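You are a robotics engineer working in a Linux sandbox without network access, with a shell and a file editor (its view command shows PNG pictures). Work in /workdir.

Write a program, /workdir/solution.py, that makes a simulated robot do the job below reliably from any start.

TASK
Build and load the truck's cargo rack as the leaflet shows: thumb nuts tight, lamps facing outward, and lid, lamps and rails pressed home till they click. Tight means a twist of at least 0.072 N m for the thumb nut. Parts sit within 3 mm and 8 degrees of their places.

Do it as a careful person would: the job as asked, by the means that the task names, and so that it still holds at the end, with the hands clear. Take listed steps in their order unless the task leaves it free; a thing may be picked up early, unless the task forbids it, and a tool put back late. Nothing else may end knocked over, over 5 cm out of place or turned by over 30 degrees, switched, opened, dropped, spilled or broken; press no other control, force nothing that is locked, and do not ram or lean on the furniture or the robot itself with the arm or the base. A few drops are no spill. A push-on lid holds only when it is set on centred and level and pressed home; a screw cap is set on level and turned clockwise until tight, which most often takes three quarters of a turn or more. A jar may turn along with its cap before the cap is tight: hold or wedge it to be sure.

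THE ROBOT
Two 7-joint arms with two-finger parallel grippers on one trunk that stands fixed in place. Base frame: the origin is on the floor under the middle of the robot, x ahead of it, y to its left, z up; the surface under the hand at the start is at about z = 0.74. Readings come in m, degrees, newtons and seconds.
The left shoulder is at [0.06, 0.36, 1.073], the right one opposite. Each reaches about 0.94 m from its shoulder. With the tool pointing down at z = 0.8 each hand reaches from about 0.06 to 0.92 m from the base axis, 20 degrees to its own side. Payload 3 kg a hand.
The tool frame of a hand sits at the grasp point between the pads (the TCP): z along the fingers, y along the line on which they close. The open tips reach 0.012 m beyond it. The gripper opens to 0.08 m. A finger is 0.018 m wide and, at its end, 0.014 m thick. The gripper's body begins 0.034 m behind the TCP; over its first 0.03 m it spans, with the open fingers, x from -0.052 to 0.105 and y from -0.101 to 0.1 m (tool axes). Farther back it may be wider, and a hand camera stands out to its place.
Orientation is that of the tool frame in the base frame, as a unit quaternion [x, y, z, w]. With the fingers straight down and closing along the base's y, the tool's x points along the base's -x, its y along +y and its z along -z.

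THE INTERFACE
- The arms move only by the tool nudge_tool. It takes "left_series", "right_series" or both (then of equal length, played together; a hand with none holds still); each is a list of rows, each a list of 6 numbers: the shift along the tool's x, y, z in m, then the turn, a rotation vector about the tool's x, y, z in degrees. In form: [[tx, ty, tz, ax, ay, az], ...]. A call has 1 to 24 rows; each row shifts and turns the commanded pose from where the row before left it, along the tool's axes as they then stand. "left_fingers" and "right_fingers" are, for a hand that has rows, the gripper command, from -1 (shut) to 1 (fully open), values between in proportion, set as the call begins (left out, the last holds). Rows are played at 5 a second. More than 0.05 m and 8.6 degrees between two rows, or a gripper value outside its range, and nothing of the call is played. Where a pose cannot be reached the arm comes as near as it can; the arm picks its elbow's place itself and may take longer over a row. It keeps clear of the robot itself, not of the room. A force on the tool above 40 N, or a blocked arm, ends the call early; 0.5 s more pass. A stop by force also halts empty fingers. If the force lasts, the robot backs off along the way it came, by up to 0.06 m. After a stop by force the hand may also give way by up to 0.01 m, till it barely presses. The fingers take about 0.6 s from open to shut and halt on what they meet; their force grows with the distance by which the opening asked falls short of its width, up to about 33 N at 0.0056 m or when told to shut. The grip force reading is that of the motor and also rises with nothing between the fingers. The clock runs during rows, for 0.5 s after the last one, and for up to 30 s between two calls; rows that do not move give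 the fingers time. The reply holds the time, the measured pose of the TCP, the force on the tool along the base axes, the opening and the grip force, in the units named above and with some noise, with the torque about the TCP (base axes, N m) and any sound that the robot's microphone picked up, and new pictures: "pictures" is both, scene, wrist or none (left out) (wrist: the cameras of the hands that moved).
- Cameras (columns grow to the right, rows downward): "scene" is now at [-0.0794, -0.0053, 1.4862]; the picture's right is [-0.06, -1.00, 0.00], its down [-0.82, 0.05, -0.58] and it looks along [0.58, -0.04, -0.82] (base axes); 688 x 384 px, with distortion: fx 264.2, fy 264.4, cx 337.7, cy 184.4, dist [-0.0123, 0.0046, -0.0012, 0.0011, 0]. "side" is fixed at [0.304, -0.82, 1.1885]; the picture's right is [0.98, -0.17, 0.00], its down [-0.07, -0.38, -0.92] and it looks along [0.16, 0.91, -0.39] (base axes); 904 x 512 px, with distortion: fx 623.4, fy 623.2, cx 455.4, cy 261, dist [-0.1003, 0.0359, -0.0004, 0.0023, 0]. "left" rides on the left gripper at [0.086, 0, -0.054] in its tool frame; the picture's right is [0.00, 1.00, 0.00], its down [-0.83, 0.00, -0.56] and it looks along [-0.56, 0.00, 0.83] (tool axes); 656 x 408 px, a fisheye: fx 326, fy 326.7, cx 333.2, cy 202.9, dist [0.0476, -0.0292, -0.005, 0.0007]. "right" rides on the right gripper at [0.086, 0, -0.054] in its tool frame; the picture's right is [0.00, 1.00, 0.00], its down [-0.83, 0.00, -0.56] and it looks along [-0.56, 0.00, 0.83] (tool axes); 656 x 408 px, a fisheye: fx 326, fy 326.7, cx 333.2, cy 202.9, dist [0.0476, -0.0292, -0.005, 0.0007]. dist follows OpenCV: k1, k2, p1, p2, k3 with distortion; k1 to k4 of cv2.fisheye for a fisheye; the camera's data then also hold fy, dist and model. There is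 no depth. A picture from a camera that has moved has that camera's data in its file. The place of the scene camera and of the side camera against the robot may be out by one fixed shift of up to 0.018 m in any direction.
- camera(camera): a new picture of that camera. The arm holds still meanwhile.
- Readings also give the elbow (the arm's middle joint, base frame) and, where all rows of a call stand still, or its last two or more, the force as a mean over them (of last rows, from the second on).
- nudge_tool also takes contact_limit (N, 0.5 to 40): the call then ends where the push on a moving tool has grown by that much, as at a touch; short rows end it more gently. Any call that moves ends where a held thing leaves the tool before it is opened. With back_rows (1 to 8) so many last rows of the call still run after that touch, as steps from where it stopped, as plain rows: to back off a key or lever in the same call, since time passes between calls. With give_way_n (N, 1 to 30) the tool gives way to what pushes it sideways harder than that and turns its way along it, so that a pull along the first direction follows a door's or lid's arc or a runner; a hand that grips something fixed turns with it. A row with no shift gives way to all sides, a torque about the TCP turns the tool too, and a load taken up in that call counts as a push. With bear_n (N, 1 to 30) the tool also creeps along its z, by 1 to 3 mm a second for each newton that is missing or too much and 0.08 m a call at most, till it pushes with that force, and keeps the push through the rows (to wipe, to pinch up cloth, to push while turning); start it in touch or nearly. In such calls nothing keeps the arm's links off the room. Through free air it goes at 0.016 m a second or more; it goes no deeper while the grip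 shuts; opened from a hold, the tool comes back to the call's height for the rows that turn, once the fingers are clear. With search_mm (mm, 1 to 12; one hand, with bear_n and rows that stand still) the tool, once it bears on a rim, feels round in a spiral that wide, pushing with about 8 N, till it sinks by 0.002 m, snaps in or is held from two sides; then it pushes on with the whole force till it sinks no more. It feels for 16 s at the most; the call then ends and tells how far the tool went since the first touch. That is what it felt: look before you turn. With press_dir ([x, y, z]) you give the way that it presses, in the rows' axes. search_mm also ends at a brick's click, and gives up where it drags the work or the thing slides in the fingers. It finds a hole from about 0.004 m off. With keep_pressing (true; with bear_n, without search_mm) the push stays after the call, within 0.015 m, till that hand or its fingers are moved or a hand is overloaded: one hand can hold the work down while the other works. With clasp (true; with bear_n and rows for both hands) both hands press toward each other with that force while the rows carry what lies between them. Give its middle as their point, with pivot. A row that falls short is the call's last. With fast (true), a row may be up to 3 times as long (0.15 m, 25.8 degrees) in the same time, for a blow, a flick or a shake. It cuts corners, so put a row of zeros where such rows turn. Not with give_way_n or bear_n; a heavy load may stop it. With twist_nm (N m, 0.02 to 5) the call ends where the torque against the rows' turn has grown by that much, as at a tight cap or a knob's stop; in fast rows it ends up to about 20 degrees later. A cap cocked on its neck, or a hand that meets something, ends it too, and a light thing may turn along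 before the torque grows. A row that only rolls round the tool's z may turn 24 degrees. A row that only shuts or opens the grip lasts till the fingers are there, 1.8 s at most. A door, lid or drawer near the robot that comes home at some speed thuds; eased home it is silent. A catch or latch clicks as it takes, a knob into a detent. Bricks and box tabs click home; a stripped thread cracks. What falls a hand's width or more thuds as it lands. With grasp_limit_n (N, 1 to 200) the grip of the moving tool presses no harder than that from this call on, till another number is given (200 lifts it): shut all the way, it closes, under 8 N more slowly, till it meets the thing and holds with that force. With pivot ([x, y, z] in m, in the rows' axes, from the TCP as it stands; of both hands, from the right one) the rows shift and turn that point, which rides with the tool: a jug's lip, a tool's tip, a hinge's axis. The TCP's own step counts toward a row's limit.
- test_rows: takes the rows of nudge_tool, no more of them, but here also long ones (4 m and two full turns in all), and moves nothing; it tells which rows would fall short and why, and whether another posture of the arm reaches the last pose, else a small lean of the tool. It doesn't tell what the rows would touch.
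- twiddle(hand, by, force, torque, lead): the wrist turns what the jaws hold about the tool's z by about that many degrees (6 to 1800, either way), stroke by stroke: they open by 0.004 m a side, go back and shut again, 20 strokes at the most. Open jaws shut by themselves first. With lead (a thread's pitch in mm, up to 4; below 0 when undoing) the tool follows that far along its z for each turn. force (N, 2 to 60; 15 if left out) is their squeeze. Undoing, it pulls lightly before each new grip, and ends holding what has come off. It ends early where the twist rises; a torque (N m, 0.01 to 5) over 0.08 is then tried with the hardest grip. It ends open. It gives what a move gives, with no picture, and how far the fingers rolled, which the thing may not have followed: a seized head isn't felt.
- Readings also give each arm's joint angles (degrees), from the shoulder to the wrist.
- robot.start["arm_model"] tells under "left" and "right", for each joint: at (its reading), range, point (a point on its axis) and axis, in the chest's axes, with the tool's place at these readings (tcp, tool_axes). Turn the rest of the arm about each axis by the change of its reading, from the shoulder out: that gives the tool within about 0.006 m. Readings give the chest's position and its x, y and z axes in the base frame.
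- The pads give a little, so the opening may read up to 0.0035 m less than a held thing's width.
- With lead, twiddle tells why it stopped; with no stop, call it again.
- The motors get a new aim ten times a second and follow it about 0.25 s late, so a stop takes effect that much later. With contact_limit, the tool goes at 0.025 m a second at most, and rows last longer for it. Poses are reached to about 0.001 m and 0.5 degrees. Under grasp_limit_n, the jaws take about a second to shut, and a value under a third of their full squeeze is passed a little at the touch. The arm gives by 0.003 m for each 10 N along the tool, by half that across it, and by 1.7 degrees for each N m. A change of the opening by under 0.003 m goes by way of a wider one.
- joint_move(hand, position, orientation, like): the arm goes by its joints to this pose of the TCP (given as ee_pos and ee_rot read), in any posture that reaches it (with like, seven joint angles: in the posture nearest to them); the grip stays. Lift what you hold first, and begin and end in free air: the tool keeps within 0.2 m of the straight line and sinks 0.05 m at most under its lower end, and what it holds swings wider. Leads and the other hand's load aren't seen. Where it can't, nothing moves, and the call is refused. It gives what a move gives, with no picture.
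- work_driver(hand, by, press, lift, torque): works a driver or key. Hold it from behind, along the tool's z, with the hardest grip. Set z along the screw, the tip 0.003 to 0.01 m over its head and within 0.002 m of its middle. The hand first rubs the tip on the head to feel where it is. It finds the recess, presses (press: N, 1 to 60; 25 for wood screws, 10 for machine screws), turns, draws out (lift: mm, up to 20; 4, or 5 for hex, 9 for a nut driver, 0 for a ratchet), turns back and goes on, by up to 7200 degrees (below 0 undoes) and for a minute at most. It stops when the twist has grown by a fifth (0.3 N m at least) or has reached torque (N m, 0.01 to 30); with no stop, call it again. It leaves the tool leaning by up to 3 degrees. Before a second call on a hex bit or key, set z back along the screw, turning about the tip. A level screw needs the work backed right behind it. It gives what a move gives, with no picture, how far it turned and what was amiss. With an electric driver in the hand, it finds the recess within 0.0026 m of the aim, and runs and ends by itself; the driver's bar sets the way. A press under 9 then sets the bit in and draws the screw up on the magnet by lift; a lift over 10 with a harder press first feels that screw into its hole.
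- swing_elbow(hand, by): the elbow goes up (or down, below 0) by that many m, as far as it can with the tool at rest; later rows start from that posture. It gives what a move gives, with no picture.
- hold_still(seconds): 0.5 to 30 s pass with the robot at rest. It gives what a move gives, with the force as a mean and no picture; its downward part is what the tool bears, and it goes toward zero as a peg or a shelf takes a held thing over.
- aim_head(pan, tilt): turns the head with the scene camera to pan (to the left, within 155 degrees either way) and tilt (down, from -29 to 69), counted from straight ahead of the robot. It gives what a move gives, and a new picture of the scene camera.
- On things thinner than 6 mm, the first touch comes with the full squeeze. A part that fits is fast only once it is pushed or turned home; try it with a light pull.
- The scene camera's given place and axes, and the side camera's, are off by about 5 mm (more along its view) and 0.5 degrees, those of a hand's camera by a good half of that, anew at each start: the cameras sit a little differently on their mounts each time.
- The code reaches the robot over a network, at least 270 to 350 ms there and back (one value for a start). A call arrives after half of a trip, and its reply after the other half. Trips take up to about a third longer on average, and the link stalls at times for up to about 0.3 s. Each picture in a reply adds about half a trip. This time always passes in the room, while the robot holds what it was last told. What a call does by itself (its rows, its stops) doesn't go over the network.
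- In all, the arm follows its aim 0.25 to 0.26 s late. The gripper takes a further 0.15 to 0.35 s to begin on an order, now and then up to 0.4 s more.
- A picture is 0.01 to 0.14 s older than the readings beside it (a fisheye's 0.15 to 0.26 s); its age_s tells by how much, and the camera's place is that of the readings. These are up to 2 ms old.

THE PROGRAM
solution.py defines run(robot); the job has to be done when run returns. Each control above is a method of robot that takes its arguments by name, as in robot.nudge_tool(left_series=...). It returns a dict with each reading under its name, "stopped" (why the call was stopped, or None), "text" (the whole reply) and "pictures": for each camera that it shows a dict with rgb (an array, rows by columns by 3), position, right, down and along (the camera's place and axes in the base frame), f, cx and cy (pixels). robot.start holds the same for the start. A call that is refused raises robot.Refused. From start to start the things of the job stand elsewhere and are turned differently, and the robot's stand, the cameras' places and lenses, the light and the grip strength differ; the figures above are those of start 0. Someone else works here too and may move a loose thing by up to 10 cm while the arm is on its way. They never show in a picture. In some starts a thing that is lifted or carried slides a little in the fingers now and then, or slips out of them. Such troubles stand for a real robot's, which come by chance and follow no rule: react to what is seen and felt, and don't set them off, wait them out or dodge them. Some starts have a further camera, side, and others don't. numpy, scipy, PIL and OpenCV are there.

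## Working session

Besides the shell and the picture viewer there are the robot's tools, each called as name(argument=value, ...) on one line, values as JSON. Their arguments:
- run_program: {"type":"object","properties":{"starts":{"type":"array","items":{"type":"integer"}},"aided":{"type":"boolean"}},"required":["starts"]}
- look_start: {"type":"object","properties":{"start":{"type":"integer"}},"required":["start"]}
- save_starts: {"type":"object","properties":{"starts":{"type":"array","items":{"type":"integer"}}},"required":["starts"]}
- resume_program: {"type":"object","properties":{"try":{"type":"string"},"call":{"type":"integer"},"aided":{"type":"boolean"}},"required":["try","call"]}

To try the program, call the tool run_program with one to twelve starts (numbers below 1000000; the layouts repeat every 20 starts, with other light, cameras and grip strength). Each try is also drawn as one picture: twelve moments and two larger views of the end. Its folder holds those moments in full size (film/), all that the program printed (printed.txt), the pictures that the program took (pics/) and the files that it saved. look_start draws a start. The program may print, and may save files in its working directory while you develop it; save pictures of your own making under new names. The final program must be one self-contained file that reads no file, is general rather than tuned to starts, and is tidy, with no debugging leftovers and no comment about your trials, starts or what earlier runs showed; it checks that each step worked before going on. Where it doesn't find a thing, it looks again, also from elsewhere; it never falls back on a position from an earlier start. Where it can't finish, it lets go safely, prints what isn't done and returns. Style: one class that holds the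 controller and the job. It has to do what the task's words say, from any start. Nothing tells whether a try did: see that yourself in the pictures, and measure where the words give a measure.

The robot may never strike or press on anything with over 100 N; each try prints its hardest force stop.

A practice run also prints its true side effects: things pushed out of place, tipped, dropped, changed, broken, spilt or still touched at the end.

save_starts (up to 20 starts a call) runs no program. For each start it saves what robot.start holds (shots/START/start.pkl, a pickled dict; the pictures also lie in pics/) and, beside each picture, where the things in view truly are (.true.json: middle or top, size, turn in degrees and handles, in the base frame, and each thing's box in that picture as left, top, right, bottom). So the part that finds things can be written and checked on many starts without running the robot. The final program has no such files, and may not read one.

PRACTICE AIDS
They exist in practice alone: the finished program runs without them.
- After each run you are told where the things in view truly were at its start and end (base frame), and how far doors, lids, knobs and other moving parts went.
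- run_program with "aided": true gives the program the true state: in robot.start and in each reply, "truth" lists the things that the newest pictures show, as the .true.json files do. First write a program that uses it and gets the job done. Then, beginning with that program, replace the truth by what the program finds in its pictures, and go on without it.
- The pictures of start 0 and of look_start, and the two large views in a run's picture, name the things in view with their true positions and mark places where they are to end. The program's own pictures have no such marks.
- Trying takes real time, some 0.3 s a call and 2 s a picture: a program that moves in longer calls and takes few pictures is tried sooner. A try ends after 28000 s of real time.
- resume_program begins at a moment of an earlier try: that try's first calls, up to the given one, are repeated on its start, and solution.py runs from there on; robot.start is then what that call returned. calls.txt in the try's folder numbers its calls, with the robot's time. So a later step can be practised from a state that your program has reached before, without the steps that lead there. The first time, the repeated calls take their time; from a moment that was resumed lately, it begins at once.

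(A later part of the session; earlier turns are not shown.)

```bash
cd /workdir/dev; python3 sm.py 012_start2{7,8,9} | cut -c1-260
```

```text
== 012_start27
  7 ladder l c3 L0.78 G-1.0(-0.4,1.0,1.4) D0.63 H0.52(-0.0,-0.0,0.1) @1.0,-0.3,0.1 D0.70 C0.74
 17 ladder l c6 L0.77 G-0.9(1.5,0.8,-0.2) D0.65 H0.52(-0.2,0.2,-0.4) @-0.9,0.2,-2.5 D0.69 C0.48
 26 nut    l c4 L0.64 G-0.8(0.1,0.5,-0.2) D0.59 H0.38(-0.9,-0.2,0.2) @-1.4,1.0,-4.4 S2180 D0.70(-0.0,-2.6,-2.5) C0.39
 75 nut    l c4 L0.59 G-0.7(0.2,1.6,-1.5) D0.65 H0.38(-0.5,0.3,0.2) @-0.1,0.1,-4.4 S2192 D0.14(-7.2,0.4,-4.7) !!123 thumb nut the deck is not where it was D0.20(-6.2,-5.8,-6.9) !!131 thumb nut the deck is not where it was
132 blue   l c0 L0.56 G-0.3(-1.6,0.2,1.3) D0.12(0.2,-6.0,-4.2) !!137 blue can the deck is not where it was D0.20(-6.2,-5.8,-6.8) !!147 blue can the deck is not where it was
148 green  l c0 L0.59 G-0.3(0.6,-1.2,0.1) D0.14(-5.0,-5.9,-4.8) !!153 green can the deck is not where it was D0.19(-6.3,-5.8,-6.7) !!163 green can the deck is not where it was
== 012_start28
  7 ladder l c3 L0.79 G-0.7(0.9,-0.4,-0.5) D0.60 H0.45(-0.6,0.1,-0.1) @-0.1,0.4,-22.2 SEARCH[-0.0002,0.0034,-0.0009] @3.4,1.2,0.9 D0.59(-3.9,1.4,-0.4) C0.68
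 18 ladder l c11 L0.76 G-1.3(-1.2,1.0,-1.8) D0.65 H0.45(-0.1,-0.3,-0.2) @0.6,0.4,-6.0 D0.71 C0.47
 27 nut    l c4 L0.62 G-0.9(-0.3,-0.3,-0.6) D0.61 H0.28(-0.5,-0.2,0.0) @-0.4,-0.4,-4.2 S2156 D0.66(-0.6,-2.9,-2.3) C0.30
 77 nut    l c5 L0.52 G-0.8(0.1,-0.3,-0.0) D0.61 H0.30(-0.5,-0.2,0.1) @-0.3,-0.4,-4.5 S2182 D0.18(-7.5,-6.1,-5.4) !!125 thumb nut the deck is not where it was D0.53(-6.7,4.4,-10.7)
134 nut    l c7 L0.42 G-1.0(-0.4,-0.2,0.1) D0.09(-5.5,5.0,3.7) !!139 thumb nut the deck is not where it was
140 blue   l c2 L0.62 G-0.4(0.6,-0.1,-0.0) D0.08(7.1,-7.4,-1.2) !!144 blue can the deck is not where it was D0.15(10.0,-6.5,4.0) !!154 blue can the deck is not where it was
155 green  l c0 L0.66 G-0.3(-0.0,0.4,-0.2) D0.09(6.2,-4.3,0.6) !!160 green can the deck is not where it was D0.15(10.0,-6.4,4.0) !!170 green can the deck is not where it was
== 012_start29
  7 ladder l c3 L0.77 G-0.9(-0.3,0.7,-0.9) D0.58 H0.46(-0.3,0.1,0.1) @0.7,-0.4,-22.0 SEARCH[0.0019,0.0047,-0.0009] @4.0,2.0,1.3 D0.47(-3.5,0.6,-1.2) C0.66(1.6,-0.4,-0.1,-0.6)
 18 ladder l c13 L0.74 G-0.9(-1.0,0.5,-0.7) D0.60 H0.45(-0.5,0.1,-0.1) @0.9,1.0,-3.8 D0.65 C0.44
 27 nut    l c4 L0.62 G-1.0(0.2,-0.3,0.2) D0.59 H0.19(-0.6,-0.3,-0.1) @-0.9,0.3,-4.7 S2181 D0.61(-2.8,-2.9,-3.0) C0.38
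 76 nut    l c4 L0.61 G-0.9(-0.2,0.6,0.7) !!80 thumb nut stopped in row 9 (left hand): the held thing left the tool;  D0.63
 89 nut    l c4 L0.33 G0.4(-0.5,-0.3,0.1) D0.56 H0.17(-1.0,-0.2,0.1) @-0.0,0.9,-10.7 SEARCH[0.0069,0.0039,-0.0086] @4.4,7.6,-1.8 !!105 thumb nut the nut is not on its stud
106 blue   l c0 L0.61 G-0.3(0.8,0.4,-0.1) D0.21(-6.7,0.3,1.3) !!110 blue can the deck is not where it was D0.44(-6.4,16.9,0.8) [found thumb nut 0.2335 [0.49 -0.08 0.74] 2.12]
121 blue   l c0 L0.62 G-0.2(0.6,0.0,-0.4) D0.56 H0.29(-0.1,-0.3,0.1) @-0.4,0.7,-0.2 D0.64 C0.41
131 green  l c2 L0.63 G0.2(-0.0,0.1,-0.2) D0.53 H0.35(-0.8,-0.3,0.1) @-0.3,0.3,-0.2 D0.61 C0.36
140 red c  r c2 L0.61 G0.1(-0.7,0.1,-0.9) D0.53 H0.31(-0.1,-0.1,-0.2) @0.3,-0.3,-0.2 D0.62 C0.41
150 box    r c1 L0.36 G0.1(0.0,0.0,-0.4) D0.54 H0.23(-0.2,0.1,0.3) @0.1,0.5,-0.4 D0.55 C0.36
159 lid    r c5 lean L0.71 G-0.6(-0.1,0.3,-1.1) D0.54 H0.28(0.7,-0.0,-0.5) @-0.1,-0.3,-0.1* D0.54 C0.56
168 chest  r c7 L0.57 G-21.5(-0.4,0.6,-0.7) !!171 tool chest the fingers did not get the tool chest D0.56 [found thumb nut 0.2065 [0.588 0.297 0.74] 131.4] [found tool chest 0.5659 [0.471 -0.393 0.74] 46.89]
180 chest  r c5 L0.52 G-0.4(0.2,-0.2,-0.6) D0.51 H0.26(0.8,-0.2,-0.1) @-0.6,0.4,-0.4 D0.62 C0.58(0.5,0.5,3.0,-0.0)
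190 exting r c1 L0.46 G-0.8(0.2,-0.3,-0.3) D0.51 H0.26(-0.2,0.3,-0.1) @-0.4,0.3,0.7 D0.56 C0.41
199 bottle r c0 L0.54 G-0.4(-0.2,0.3,-1.1) D0.59 H0.18(0.4,0.7,-0.1) @-0.0,-0.2,-8.1 SEARCH[-0.0035,0.0005,-0.0005] @-0.0,2.9,-1.2 D0.59(0.6,-3.8,0.1) C0.38(-0.8,0.0,1.7,1.7)
209 lamp   r c3 L0.57 G-1.1(-0.8,1.0,-2.3) D0.60 H0.50(-0.2,0.0,-0.1) @-0.7,-0.3,-0.2* D0.61 C0.54
218 lamp   r c3 L0.60 G-1.4(-0.6,-0.5,0.1) D0.47 H0.50(0.5,0.2,-0.2) @-0.1,-0.1,-0.3* D0.55 C0.48
227 lamp   r c3 L0.62 G-1.3(0.8,0.1,-0.4) D0.55 H0.46(-0.3,0.1,-0.1) @-0.1,-0.1,-0.2* D0.59 C0.51
237 lamp   r c2 L0.60 G-1.4(0.7,-0.7,-0.1) D0.46 H0.48(-0.1,0.2,-0.2) @-0.2,0.0,-6.0 @-0.5,-0.2,0.4* D0.59 C0.54
248 rail   r c0 L0.45(1.4,0.0,-0.2) G0.1(0.2,-0.3,-2.5) D0.49 H0.40(-0.5,-1.5,0.5) @-1.0,-0.1,-6.8 @-1.0,-0.4,-0.6* !!257 rail the hand fell short of its goal D0.49 [found thumb nut 0.2201 [0.588 0.295 0.74] 145.5]
266 rail   r c0 L0.51 G0.4(0.7,-0.0,0.5) D0.38(0.2,9.8,-0.5) H0.41(0.3,-0.3,-0.1) @0.2,0.0,-9.0 SEARCH[-0.0001,-0.0004,-0.0066] @0.6,-0.2,-2.2* @0.5,-0.7,-2.1* @0.4,-1.3,-1.9* !!278 rail the hand fell short of its goal
```

```bash
cd /workdir; ls; ls dev; wc dev/*.py
```

```text
__pycache__
dev
pics
runs
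shots
solution.py
start0
v
a1.py
a2.py
a3.py
a4.py
ba.py
base.py
cal1.pkl
cal1.py
cal2.py
cal3.py
cal4.py
calib.pkl
col.py
d1.txt
d2.txt
deckfit.pkl
det.py
det0.pkl
det1.pkl
det105.pkl
det106.pkl
det108.pkl
det112.pkl
det113.pkl
det115.pkl
det117.pkl
det119.pkl
det2.pkl
det3.pkl
dv.py
e1.py
e2.py
e3.py
e4.py
e5.py
ev.py
fdeck.py
fparts.py
geo.py
lg.py
mk.sh
old
p1.py
p2.py
p3.py
p4.py
p5.py
rd.py
shape.py
sm.py
t1.py
t2.py
v0.py
wrap.py
x0.py
x1.py
x2.py
x3.py
    17     66    831 dev/a1.py
     9     34    392 dev/a2.py
    11     51    579 dev/a3.py
     8     37    525 dev/a4.py
    50    129   2432 dev/ba.py
    58    160   2953 dev/base.py
    27    114   1337 dev/cal1.py
    11     34    591 dev/cal2.py
    36    129   1957 dev/cal3.py
    27     81   1740 dev/cal4.py
    37    133   2166 dev/col.py
    32    178   2482 dev/det.py
    38    134   2340 dev/dv.py
    23     47    946 dev/e1.py
    48    119   2420 dev/e2.py
    44    102   2273 dev/e3.py
    36    114   2080 dev/e4.py
    21     71   1266 dev/e5.py
    16     65    744 dev/ev.py
    26     78   2484 dev/fdeck.py
    57    175   5446 dev/fparts.py
    56    132   2786 dev/geo.py
    18     80    936 dev/lg.py
   197   1346   9444 dev/p1.py
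   183   1178   9136 dev/p2.py
   147   1045   7812 dev/p3.py
   126    893   6070 dev/p4.py
   373   2183  18718 dev/p5.py
     6     14    143 dev/rd.py
    80    262   5088 dev/shape.py
    33    162   1897 dev/sm.py
    15     58    821 dev/t1.py
    23     85   1402 dev/t2.py
   127    754   5648 dev/v0.py
    40    397   2756 dev/wrap.py
     2      4     37 dev/x0.py
     4     17    198 dev/x1.py
    43    316   2301 dev/x2.py
    19    113    855 dev/x3.py
  2124  11090 114032 total
```

```bash
cd /workdir/dev; cat p1.py
```

```text
"""Builds and loads the model truck's cargo rack.

Every thing has a small solid model. The models are matched against the pictures of the hand
cameras to find the things, to measure how a part sits in the fingers, and to check the result.
Poses are 4 x 4 matrices in metres; the models are written in millimetres.
"""
from types import SimpleNamespace as Bag

import cv2
import numpy as np
from numpy.linalg import inv, norm
from scipy import ndimage
from scipy.spatial.transform import Rotation

MM = 0.001
DEG = np.pi / 180


# ---------------------------------------------------------------- poses

def frame(at=(0, 0, 0), yaw=0.0, pitch=0.0, roll=0.0):
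    pose = np.eye(4)
    pose[:3, :3] = Rotation.from_euler('ZYX', [yaw, pitch, roll], degrees=True).as_matrix()
    pose[:3, 3] = at
    return pose


def apply(pose, points):
    return np.asarray(points) @ pose[:3, :3].T + pose[:3, 3]


def twist(six):
    pose = frame(six[:3])
    pose[:3, :3] = Rotation.from_rotvec(six[3:]).as_matrix()
    return pose


def untwist(pose):
    return np.r_[pose[:3, 3], Rotation.from_matrix(pose[:3, :3]).as_rotvec()]


def unit(v):
    return v / (norm(v, axis=-1, keepdims=True) + 1e-12)


def heading(pose):
    return np.arctan2(pose[1, 0], pose[0, 0]) / DEG


def raised(pose, by):
    return frame((0, 0, by)) @ pose


def spread(shift, turn):
    """How far a pose may be off along and about its own axes, from mm and degrees."""
    return np.r_[np.ones(3) * shift * MM, np.ones(3) * turn * DEG] + 1e-7


# ---------------------------------------------------------------- solid models

# Colours as multiples of the table's colour, for a face that looks up.
PAINTS = dict(
    wood=(1, 1, 1), grey=(0.55, 0.67, 0.93), black=(0.35, 0.39, 0.48), steel=(1.0, 1.15, 1.4),
    white=(1.45, 1.66, 2.08), tan=(1.2, 1.27, 1.33), orange=(1.42, 0.93, 0.59), brass=(1.15, 1.03, 0.53),
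    yellow=(1.3, 1.26, 0.43), lens=(1.4, 1.36, 0.88), red=(0.98, 0.39, 0.44), green=(0.39, 0.76, 0.56),
    blue=(0.35, 0.57, 1.22), teal=(0.33, 0.68, 0.88), gloom=(0.14, 0.36, 0.48), finger=(1.25, 1.5, 1.9),
    rubber=(0.42, 0.48, 0.58))
COLOURS = np.array(list(PAINTS.values()), np.float32)


def rect(w, d, z, r=0.0):
    corners = np.array([[1, 1], [-1, 1], [-1, -1], [1, -1]]) * [w / 2 - r, d / 2 - r]
    arc = np.linspace(0, 90, 4) * DEG if r else np.zeros(1)
    return np.array([[x + r * np.cos(a + k * np.pi / 2), y + r * np.sin(a + k * np.pi / 2), z]
                     for k, (x, y) in enumerate(corners) for a in arc])


def disc(d, z, n=16):
    a = np.arange(n) * 2 * np.pi / n
    r = d / (1 + np.cos(np.pi / n))
    return np.c_[r * np.cos(a), r * np.sin(a), np.full(n, z)]


def loft(paint, rings, at=(0, 0, 0), lining=None, **turn):
    """A solid through a stack of rings: its triangles, and its edges with the normals beside them.
    The lining is the paint between the last two rings."""
    v = apply(frame(at, **turn), np.array(rings, float)) * MM
    w = np.roll(v, -1, 1)
    n = v.shape[1]
    sides = unit(np.cross(w[:-1] - v[:-1] + w[1:] - v[1:], v[1:] - v[:-1] + w[1:] - w[:-1]))
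    ends = unit(np.cross(v[[0, -1]], w[[0, -1]]).sum(1)) * [[-1], [1]]
    faces = np.concatenate([np.tile(ends[0], (1, n, 1)), sides, np.tile(ends[1], (1, n, 1))])
    edges = np.concatenate([np.stack([v, w, faces[:-1], faces[1:]], 2).reshape(-1, 4, 3),
                            np.stack([v[:-1], v[1:], np.roll(sides, 1, 1), sides], 2).reshape(-1, 4, 3)])
    low, high = (np.tile(v[k].mean(0), (n, 1)) for k in (0, -1))
    tris = np.concatenate([np.stack([v[:-1], w[:-1], w[1:]], 2).reshape(-1, 3, 3),
                           np.stack([v[:-1], w[1:], v[1:]], 2).reshape(-1, 3, 3),
                           np.stack([low, w[0], v[0]], 1), np.stack([high, v[-1], w[-1]], 1)])
    bands = ([paint] * (len(v) - 2) + [lining or paint]) * 2 + [paint] * 2
    return Bag(edges=edges, tris=tris, paint=np.repeat([list(PAINTS).index(name) for name in bands], n))


def block(paint, w, d, z0, z1, at=(0, 0, 0), r=0.0):
    return loft(paint, [rect(w, d, z0, r), rect(w, d, z1, r)], at)


def casket(paint, w, d, z0, z1, r, bevel):
    return loft(paint, [rect(w - 2 * inset, d - 2 * inset, z, r - inset / 2)
                        for inset, z in ((bevel, z0), (0, z0 + bevel), (0, z1 - bevel), (bevel, z1))])


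def lathe(paint, profile, at=(0, 0, 0), **turn):
    return loft(paint, [disc(d, z) for d, z in profile], at, **turn)


def plate(paint, profile, thick, at=(0, 0, 0), **turn):
    """A profile in x and z, as thick as given along y."""
    return loft(paint, [[(x, z, y) for x, z in profile] for y in (-thick / 2, thick / 2)], at, roll=90, **turn)


def pocket(paint, size, height, wall, at):
    """A socket with a lead-in: round for one measure, else oblong."""
    shape = disc if len(size) == 1 else rect
    return loft(paint, [shape(*(s - 2 * inset for s in size), z) for inset, z in
                        ((0, 0), (0, height), (wall - 1, height), (wall, height - 1.5), (wall, 0))], at)


def join(*solids):
    model = Bag(**{k: np.concatenate([getattr(s, k) for s in solids]) for k in ('edges', 'tris', 'paint')})
    model.normals = unit(np.cross(model.tris[:, 1] - model.tris[:, 0], model.tris[:, 2] - model.tris[:, 0]))
    model.crease = (model.edges[:, 2] * model.edges[:, 3]).sum(1) < 0.75
    model.corners = np.unique(model.tris.reshape(-1, 3), axis=0)
    model.middle = (model.corners.min(0) + model.corners.max(0)) / 2
    model.radius = norm(model.corners - model.middle, axis=1).max()
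    return model


TOP = 14
STUDS = [(-50, 33), (22, 33)]
CAN_PLACES = dict(blue=(-96, 38), green=(-96, 0), red=(-96, -38))
BOX_PLACE, CHEST_PLACE, BOTTLE_PLACE, EXTINGUISHER_PLACE = (-32, -31), (70, 28), (30, -33), (72, -33)
LAMP_PLACES = [(110, y) for y in (51, 17, -17, -51)]
RAIL_PLACES = [(-6, 70), (-6, -70)]

DECK = join(
    block('grey', 244, 156, 8, TOP, r=9),
    *[pocket('grey', (40.9, 22.8), 10, 2.3, (*at, TOP)) for at in CAN_PLACES.values()],
    pocket('grey', (59.4, 39.2), 5.6, 2.3, (*BOX_PLACE, TOP)),
    pocket('grey', (27.2, 49.3), 5.7, 2.4, (*CHEST_PLACE, TOP)),
    pocket('grey', (31.5,), 8, 2.6, (*BOTTLE_PLACE, TOP)),
    pocket('grey', (19.6,), 11.4, 2.6, (*EXTINGUISHER_PLACE, TOP)),
    *[pocket('grey', (12.6, 12.6), 9.5, 2.7, (*at, TOP)) for at in LAMP_PLACES],
    *[pocket('grey', (12,), 9.5, 2.9, (x + end, y, TOP)) for x, y in RAIL_PLACES for end in (-75, 75)],
    *[lathe('grey', [(11.8, 0), (11.8, 8)], (*at, TOP)) for at in STUDS],
    *[lathe('steel', [(4.9, 8), (4.9, 30), (3.4, 31)], (*at, TOP)) for at in STUDS])
LADDER = join(block('orange', 104.2, 30.1, 0, 5, r=6),
              *[lathe('black', [(6.3, 4), (6.3, 5.05)], (x, 0, 0)) for x in (-36, 36)])
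NUT = join(lathe('brass', [(13, 0), (13, 5.7), (21.8, 5.7), (21.8, 16)]), lathe('black', [(5.6, 15), (5.6, 16.05)]))
CANS = {paint: join(
    plate(paint, [(-17.1, 0), (17.1, 0), (17.1, 35.4), (8.4, 39.6), (-17.1, 39.6)], 16.6),
    *[plate(paint, [(-14.5, 39.6), (7, 39.6), (3.8, 46), (-13.1, 46)], 1.8, (0, y, 0)) for y in (-5, 0, 5)],
    lathe('black', [(6.9, 0), (6.9, 3.6)], (12.7, 0, 38.3), pitch=38)) for paint in CAN_PLACES}
BOX = join(loft('teal', [rect(53.6, 33.6, 0, 3.4), rect(53.6, 33.6, 30.2, 3.4),
                         rect(49, 29, 30.2, 1.7), rect(49, 29, 2, 1.7)], lining='gloom'),
           *[block('white', 1.6, 15, 19.5, 22, (x, 0, 0)) for x in (-27.2, 27.2)])
LID = join(casket('white', 56, 36.2, 7.4, 15, 2.5, 0.7), block('white', 42, 24, 0, 7.4))
CHEST = join(casket('tan', 21.8, 43.6, 0, 21.7, 1.6, 0.8), block('black', 1.4, 16.4, 24.8, 26.2),
             *[block('black', 1.4, 1.4, 21.7, 24.8, (0, y, 0)) for y in (-7.5, 7.5)])
BOTTLE = join(lathe('yellow', [(23, 0), (25.2, 1), (25.2, 31.7), (22, 37), (15.9, 39), (15.9, 47.2),
                               (12.9, 47.2), (12.9, 39)]))
EXTINGUISHER = join(
    lathe('red', [(13.8, 0), (13.8, 15.7)]), lathe('white', [(13.8, 15.7), (13.8, 27)]),
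    lathe('red', [(13.8, 27), (13.8, 33.8), (5.3, 40)]), lathe('steel', [(4.6, 40), (4.6, 44.5)]),
    block('black', 9.8, 2.8, 44.5, 46.1, (-1, 0, 0)))
LAMP = join(
    lathe('black', [(12.4, -7), (20.4, -3.7), (20.4, 5.1)], (0, 0, 23.8), pitch=90),
    lathe('steel', [(20.6, 5.1), (20.6, 6.6)], (0, 0, 23.8), pitch=90),
    lathe('lens', [(17.5, 6.6), (17.5, 6.8)], (0, 0, 23.8), pitch=90),
    block('black', 5.7, 5.7, 0, 9), block('black', 9.5, 9.5, 9, 14))
RAIL = join(
    loft('black', [rect(157, 4.5, 27.5), rect(157.4, 6, 28.7), rect(157.4, 6, 35.3), rect(155, 3.5, 36.7)]),
    block('black', 150, 4.4, 15.3, 18.5), *[block('black', 4.2, 4.4, 18.5, 27.5, (x, 0, 0)) for x in (-25, 25)],
    *[lathe('black', [(5.5, 0), (5.5, 9.8), (6.9, 9.8), (6.9, 27.5)], (x, 0, 0)) for x in (-75, 75)])

MOUNT = frame((0.086, 0, -0.054)) @ frame(pitch=-34.21) @ frame(yaw=90)


def hand_models(width):
    """The pads, and the rest of what a hand's own camera sees of it, in the tool frame."""
    y = width / MM / 2
    pads, rest = [], [block('finger', 46, 200, -90, -34)]
    for turn in (90, -90):
        for solids, paint, span in ((pads, 'rubber', (0, 9.6)), (rest, 'finger', (9.6, 14))):
            solids.append(loft(paint, [rect(17.6, 17, y + k, 2) - [1.8, 0, 0] for k in span], pitch=90, yaw=turn))
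        rest.append(plate('finger', [(y + 14, -34), (y + 27, -34), (y + 26, -24), (y + 14, -7), (y + 7.6, -7)],
                          18, yaw=turn))
    return join(*pads), join(*rest)
```

```bash
cd /workdir/dev; cat p2.py p3.py
```

```text
# ---------------------------------------------------------------- pictures

def features(colour):
    """Two measures of hue that shadows leave alone, and the brightness."""
    log = np.log(np.maximum(colour, 0.03))
    return np.stack([log[..., 0] - log[..., 1], log[..., 2] - log[..., 1], log.mean(-1)], -1)


def unlike(seen, expected):
    """From 0 for the same features to 1 for quite different ones."""
    off = (seen - expected) ** 2
    slack = 0.06 + 0.22 * norm(expected[..., :2], axis=-1)
    far = (off[..., 0] + off[..., 1]) / slack ** 2 + off[..., 2] / 0.25 ** 2
    return far / (far + 3)


def table_colour(rgb, hand):
    """The colour that the table has, or would have, at each pixel."""
    small = rgb[::4, ::4]
    hue = features(small)
    wooden = (abs(hue[..., 0] - 0.19) < 0.16) & (abs(hue[..., 1] + 0.3) < 0.2) & (hue[..., 2] > 3.7)
    if wooden.mean() > 0.03:
        hand.wood = np.median(small[wooden], 0)
    hue = features(small / hand.wood)
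    wooden = ((norm(hue[..., :2], axis=-1) < 0.08) & (abs(hue[..., 2]) < 0.7)).astype(np.float32)
    light, weight = (cv2.GaussianBlur(a, (0, 0), 9) for a in (wooden * hue[..., 2], wooden))
    return np.exp(cv2.resize(light / (weight + 0.02), rgb.shape[1::-1]))[..., None] * hand.wood


def view_of(reply, hand):
    """A hand camera's picture in multiples of the table's colour, with the tool's pose."""
    picture = reply['pictures'][hand.name]
    tool = frame(reply[hand.name + '_ee_pos'])
    axes = np.array([picture[k] for k in ('right', 'down', 'along')]).T
    tool[:3, :3] = Rotation.from_matrix(axes).as_matrix() @ MOUNT[:3, :3].T
    rgb = cv2.GaussianBlur(picture['rgb'].astype(np.float32) + 4, (0, 0), 0.7)
    return Bag(hand=hand, tool=tool, image=rgb / table_colour(rgb, hand), dist=picture['dist'],
               focal=np.array([picture['f'], picture['fy']]), centre=np.array([picture['cx'], picture['cy']]),
               fingers=[Bag(model=model, pose=np.eye(4), hand=hand)
                        for model in hand_models(reply[hand.name + '_gripper_width'])])


def eye_pose(view):
    return view.tool @ view.hand.camera.pose


def seen_pose(view, thing):
    """A thing's pose in the camera's frame. The pose of a held thing counts from the tool."""
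    return inv(view.hand.camera.pose if thing.hand is view.hand else eye_pose(view)) @ thing.pose


def pixels(view, points):
    r = np.hypot(points[..., 0], points[..., 1]) + 1e-12
    t = np.arctan2(r, points[..., 2])
    bend = np.polyval([*view.dist[::-1], 1], t * t)
    return points[..., :2] * (t * bend / r)[..., None] * view.focal + view.centre


def in_picture(view, uv, rim=4):
    rows, columns = view.image.shape[:2]
    return ((uv > rim) & (uv < [columns - rim, rows - rim])).all(-1) & (norm(uv - view.centre, axis=-1) < 330)


def sample(image, uv):
    uv = uv.astype(np.float32)
    return cv2.remap(image, uv[..., 0], uv[..., 1], cv2.INTER_LINEAR, borderMode=cv2.BORDER_REPLICATE)


def cast(model, eye, rays):
    """The first face that each unit ray from the eye meets, and how far off (infinite for none)."""
    face, depth = np.zeros(len(rays), int), np.full(len(rays), np.inf)
    front = np.flatnonzero(((eye - model.tris[:, 0]) * model.normals).sum(1) > 1e-6)
    tris = model.tris[front] - eye
    corners = unit(tris)
    middle = unit(corners.sum(1))
    cone = (corners * middle[:, None]).sum(2).min(1) - 1e-6
    t, r = np.nonzero(middle.astype(np.float32) @ rays.T.astype(np.float32) > cone[:, None].astype(np.float32))
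    weights = np.einsum('nij,ni->nj', inv(tris)[t], rays[r])
    inside = weights.min(1) > -1e-9
    t, r, far = t[inside], r[inside], 1 / weights[inside].sum(1)
    order = np.argsort(-far)
    face[r[order]], depth[r[order]] = front[t[order]], far[order]
    return face, depth


def trace(view, things, rays, behind=None):
    """The colour and the distance of what each ray of the camera should meet."""
    colour, depth = np.ones((len(rays), 3), np.float32), np.full(len(rays), np.inf)
    if behind:
        colour, depth = behind[0].copy(), behind[1].copy()
    up = eye_pose(view)[2, :3]
    for thing in things:
        pose, model = seen_pose(view, thing), thing.model
        middle = apply(pose, model.middle)
        near = np.flatnonzero((rays @ middle) ** 2 > middle @ middle - model.radius ** 2)
        if len(near):
            face, far = cast(model, inv(pose)[:3, 3], rays[near] @ pose[:3, :3])
            first = far < depth[near]
            face, near = face[first], near[first]
            shade = 0.72 + 0.28 * np.maximum(model.normals[face] @ (up @ pose[:3, :3]), -0.3)
            colour[near], depth[near] = COLOURS[model.paint[face]] * shade[:, None], far[first]
    return colour, depth


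def outline(model, eye, step):
    """Points along a model's contours and creases, and the directions of these lines."""
    a, b, left, right = model.edges.transpose(1, 0, 2)
    front = [((eye - a) * normal).sum(1) > 0 for normal in (left, right)]
    use = np.flatnonzero((front[0] != front[1]) | (front[0] & model.crease))
    along = unit(a - b)[use]
    run = np.cumsum(norm(a - b, axis=1)[use])
    marks = np.arange(step / 2, run[-1], max(step, run[-1] / 1500))
    k = np.searchsorted(run, marks)
    return b[use][k] + along[k] * (run[k] - marks)[:, None], along[k]


def find_edges(image, uv, normal, change, reach):
    """How far along each normal the expected change of colour lies, and how strong it is."""
    s = np.arange(-reach - 1.5, reach + 1.51, 0.5)
    line = (sample(image, uv[:, None] + s[None, :, None] * normal[:, None]) * unit(change)[:, None]).sum(2)
    slope = line[:, 2:] - line[:, :-2]
    s, before, here, after = s[2:-2], slope[:, :-2], slope[:, 1:-1], slope[:, 2:]
    merit = np.where((here >= before) & (here > after), here, 0) * np.exp(-(s / reach) ** 2)
    k = np.arange(len(uv)), merit.argmax(1)
    fine = np.clip(0.25 * (before[k] - after[k]) / (before[k] - 2 * here[k] + after[k] - 1e-9), -0.25, 0.25)
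    return s[k[1]] + fine, np.where(merit[k] > 0, here[k], 0)


def match(view, thing, scene, reach):
    """Compares a thing's edges with a picture: their shifts, and how poses would change them."""
    pose = seen_pose(view, thing)
    pixel = 1 / view.focal[0]
    points, along = outline(thing.model, inv(pose)[:3, 3], 2.5 * pixel * norm(apply(pose, thing.model.middle)))
    seen = apply(pose, points)
    across = np.cross(unit(seen), along @ pose[:3, :3].T)
    keep = in_picture(view, pixels(view, seen)) & (norm(across, axis=1) > 0.25)
    points, seen, across = points[keep], seen[keep], unit(across[keep])
    rays = np.concatenate([unit(unit(seen) + k * pixel * across) for k in (-0.8, 0, 0.8)])
    others = [t for t in [*view.fingers, *scene] if t is not thing]
    colour, depth = trace(view, [thing, *others], rays)
    colour, depth = colour.reshape(3, -1, 3), depth.reshape(3, -1)
    change = colour[2] - colour[0]
    keep = (depth[1] > norm(seen, axis=1) - 0.8 * MM) & (norm(change, axis=1) > 0.1)
    if keep.sum() < 4:
        return None
    points, seen, across, change = points[keep], seen[keep], across[keep], change[keep]
    uv = pixels(view, seen)
    motion = np.stack([pixels(view, seen + 1e-5 * axis) - uv for axis in np.eye(3)], 1) / 1e-5
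    tangent = np.einsum('ni,nij->nj', np.cross(across, unit(seen)), motion)
    normal = unit(tangent[:, ::-1] * [1, -1])
    normal *= np.sign(np.einsum('ni,nij,nj->n', across, motion, normal))[:, None]
    shift, strength = find_edges(view.image, uv, normal, change, reach)
    slope = np.einsum('nij,nj->ni', motion, normal)
    own = slope @ pose[:3, :3]
    contrast = norm(change, axis=1)
    worth = np.minimum(contrast / 0.5, 1)
    found = np.minimum(strength / (0.04 + 0.12 * contrast), 1) ** 2 / (1 + (shift / (0.4 * reach)) ** 2)
    return Bag(shift=shift, worth=worth, weight=worth * found,
               by_thing=np.c_[own, np.cross(points, own)], by_camera=-np.c_[slope, np.cross(seen, slope)])


def fit(pairs, free, scene, reaches):
    """Moves the free things and cameras, each within its spread, till the edges of all pairs
    (view, thing) agree with the pictures. Returns the share of the edges that were found."""
    starts = [item.pose for item, _ in free]
    stiff = 1 / np.concatenate([limits for _, limits in free]) ** 2
    for reach in reaches:
        matrix = np.diag(stiff)
        pull = -stiff * np.concatenate([untwist(inv(s) @ item.pose) for s, (item, _) in zip(starts, free)])
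        found, sought = 0, 1e-6
        for view, thing in pairs:
            m = match(view, thing, scene, reach)
            if m:
                slopes = np.hstack([m.by_thing * (item is thing) + m.by_camera * (item is view.hand.camera)
                                    for item, _ in free])
                matrix += slopes.T @ (slopes * m.weight[:, None])
                pull += slopes.T @ (m.weight * m.shift)
                found, sought = found + m.weight.sum(), sought + m.worth.sum()
        for (item, _), step in zip(free, np.linalg.solve(matrix, pull).reshape(-1, 6)):
            item.pose = item.pose @ twist(step)
    return found / sought


# ---------------------------------------------------------------- finding things

CELL = 0.003
TABLE = np.stack(np.meshgrid(np.arange(0.15, 0.93, CELL), np.arange(-0.54, 0.6, CELL), [0], indexing='ij'), -1)[:, :, 0]


def best_views(views, thing, count):
    """The nearest views that show a thing well inside the picture and clear of the fingers."""
    def distance(view):
        middle = apply(seen_pose(view, thing), thing.model.middle)
        uv = pixels(view, middle)
        plain = in_picture(view, uv, 25) and (uv[1] < 265 or abs(uv[0] - view.centre[0]) < 80)
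        return norm(middle) + (0 if plain else 1)
    return [view for view in sorted(views, key=distance)[:count] if distance(view) < 1]


def patch(view, thing, scene):
    """What a picture shows round a thing, and what the rest of the scene would show there."""
    middle = apply(seen_pose(view, thing), thing.model.middle)
    half = (thing.model.radius + 5 * MM) / norm(middle)
    marks = np.linspace(-half, half, int(np.clip(2 * half * view.focal[0], 16, 40 + 500 * thing.model.radius)))
    right = unit(np.cross([0, 1, 0], middle))
    rays = unit(unit(middle) + marks[:, None] * right + marks[:, None, None] * np.cross(unit(middle), right))
    uv = pixels(view, rays)
    blur = max(0.6, 0.9 / ((marks[1] - marks[0]) * view.focal[0]))
    rest = trace(view, [t for t in [*view.fingers, *scene] if t is not thing], rays.reshape(-1, 3))
    return Bag(view=view, rays=rays, seen=features(sample(view.image, uv)), rest=rest, blur=blur,
               valid=in_picture(view, uv))


def merit(patches, thing):
    """How much better the pictures are explained with a thing than without it, up to 1."""
    gain, stake = 0, 1e-6
    for p in patches:
        colour, depth = trace(p.view, [thing], p.rays.reshape(-1, 3), p.rest)
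        near = cv2.dilate((depth < p.rest[1]).reshape(p.valid.shape).astype(np.uint8), np.ones((7, 7))) * p.valid
        with_it, without = (unlike(p.seen, features(cv2.GaussianBlur(c.reshape(p.rays.shape), (0, 0), p.blur)))
                            for c in (colour, p.rest[0]))
        gain += ((without - with_it) * near).sum()
        stake += ((np.maximum(without, with_it) + 0.05) * near).sum()
    return gain / stake


def over_table(view, height, steep=0.6):
    """Which cells of a plane over the table a picture shows, their rays and their distances."""
    eye = eye_pose(view)
    seen = apply(inv(eye), TABLE + [0, 0, height])
    far = norm(seen, axis=-1)
    shown = in_picture(view, pixels(view, seen)) & (eye[2, 3] - height > steep * far)
    return shown, unit(seen[shown]), far[shown]


def evidence(views, scene, paint, height):
    """For each cell of that plane, how much better a paint explains the pictures than the scene does."""
    total, count = np.zeros((2, *TABLE.shape[:2]), np.float32)
    wanted = features(0.9 * np.array(PAINTS[paint]))
    for view in views:
        shown, rays, far = over_table(view, height)
        colour, depth = trace(view, [*view.fingers, *scene], rays)
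        column, row = np.rint(pixels(view, rays)).astype(int).T
        seen = features(view.image[row, column])
        free = depth > far - 5 * MM
        total[shown] += (unlike(seen, features(colour)) - unlike(seen, wanted)) * free
        count[shown] += free
    return total / (count + 0.3)


def peaks(field, length, width):
    """Places and headings where an oblong of that size stands out from all four of its sides, best first."""
    radius = np.hypot(length, width) / 2
    marks = np.arange(-int(radius / CELL) - 5, int(radius / CELL) + 6) * CELL
    yaws = np.arange(0, 180, min(30, 6 * MM / radius / DEG))
    scores = []
    for yaw in yaws * DEG:
        u = marks[:, None] * np.cos(yaw) + marks * np.sin(yaw)
        v = marks * np.cos(yaw) - marks[:, None] * np.sin(yaw)
        within = abs(u) < length / 2, abs(v) < width / 2
        shapes = [within[0] & within[1]]
        shapes += [within[1] & (abs(s * u - length / 2 - 9 * MM) < 4 * MM) for s in (-1, 1)]
        shapes += [within[0] & (abs(s * v - width / 2 - 9 * MM) < 4 * MM) for s in (-1, 1)]
        inside, *sides = (cv2.filter2D(field, -1, (k / k.sum()).astype(np.float32)) for k in shapes)
        scores.append(np.minimum(2 * inside, inside - np.max(sides, 0)))
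    score, turn = np.max(scores, 0), np.argmax(scores, 0)
    top = np.argwhere((score == ndimage.maximum_filter(score, 9)) & (score > 0.05))
    return sorted(((score[i, j], TABLE[i, j], yaws[turn[i, j]]) for i, j in top), key=lambda peak: -peak[0])


def settle(thing, starts, views, scene, limits, reach):
    """Fits a thing from several poses and keeps the best. Returns how well it agrees, up to 1."""
    thing.pose = starts[0]
    middle = apply(thing.pose, thing.model.middle)
    scene = [t for t in scene if norm(apply(t.pose, t.model.middle) - middle) < t.model.radius + thing.model.radius + 0.05]
    patches = [patch(view, thing, scene) for view in views]
    for reaches, keep in (((reach, reach, 0.6 * reach), 3), ((0.6 * reach, 3, 2, 2), 1)):
        results = []
        for start in starts:
            thing.pose = start
            share = fit([(view, thing) for view in views], [(thing, limits)], scene, reaches)
            results.append(((share + merit(patches, thing)) / 2, thing.pose))
        scores, starts = zip(*sorted(results, key=lambda result: -result[0])[:keep])
    thing.pose = starts[0]
    return scores[0]


def discover(kind, count, views, scene, table):
    """Up to so many things of a kind that the scene doesn't hold yet."""
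    size = np.ptp(kind.model.corners, axis=0)
    level = table + kind.levels[0] * MM
    found = []
    for score, at, yaw in peaks(evidence(views, scene, kind.paint, level + 0.7 * size[2]), *size[:2])[:count + 7]:
        turns = np.arange(0, kind.period or 1, 45 if kind.model.radius < 0.04 else 180)
        starts = [frame(at + [0, 0, level], yaw + turn) for turn in turns]
        thing = Bag(kind=kind, model=kind.model, pose=starts[0], hand=None, place=None)
        thing.merit = settle(thing, starts, best_views(views, thing, 4), scene + found,
                             spread((5, 5, 1), (0, 0, 15)), 6 + 40 * kind.model.radius)
        thing.score = score
        if thing.merit > 0.2:
            found.append(thing)
        if sum(thing.merit > 0.9 for thing in found) == count:
            break
    return sorted(found, key=lambda thing: -thing.merit)


def leaflets(views, table):
    """Points on the leaflets, which lean back from a line where white meets the table."""
    white, wood, count = np.zeros((3, *TABLE.shape[:2]))
    for view in views:
        shown, rays, far = over_table(view, table, 0.5)
        column, row = np.rint(pixels(view, rays)).astype(int).T
        hue = features(view.image[row, column])
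        free = trace(view, view.fingers, rays)[1] > far
        white[shown] += free & (hue[:, 1] - hue[:, 0] > 0.15) & (hue[:, 2] > -0.05)
        wood[shown] += free & (norm(hue[:, :2], axis=1) < 0.12)
        count[shown] += free
    foot = (np.roll(white > 0.7 * count, -2, 0) & np.roll(wood > 0.6 * count, 2, 0)).astype(np.uint8)
    lines = cv2.HoughLinesP(foot, 1, DEG, 30, minLineLength=int(0.15 / CELL), maxLineGap=int(0.06 / CELL))
    points = [np.zeros((0, 3))]
    for line in [] if lines is None else lines[:, 0]:
        a, b = sorted((TABLE[line[1], line[0]], TABLE[line[3], line[2]]), key=lambda end: end[1])
        along = unit(b - a)
        if along[1] > 0.6:
            slope = np.cross(along, [0, 0, 0.5]) + [0, 0, 0.87]
            s, t = np.meshgrid(np.arange(-0.01, norm(b - a) + 0.015, 0.01), np.arange(0, 0.33, 0.01))
            points.append(a + [0, 0, table] + s.reshape(-1, 1) * along + t.reshape(-1, 1) * slope)
    return np.unique(np.round(np.concatenate(points) / 0.006), axis=0) * 0.006
```

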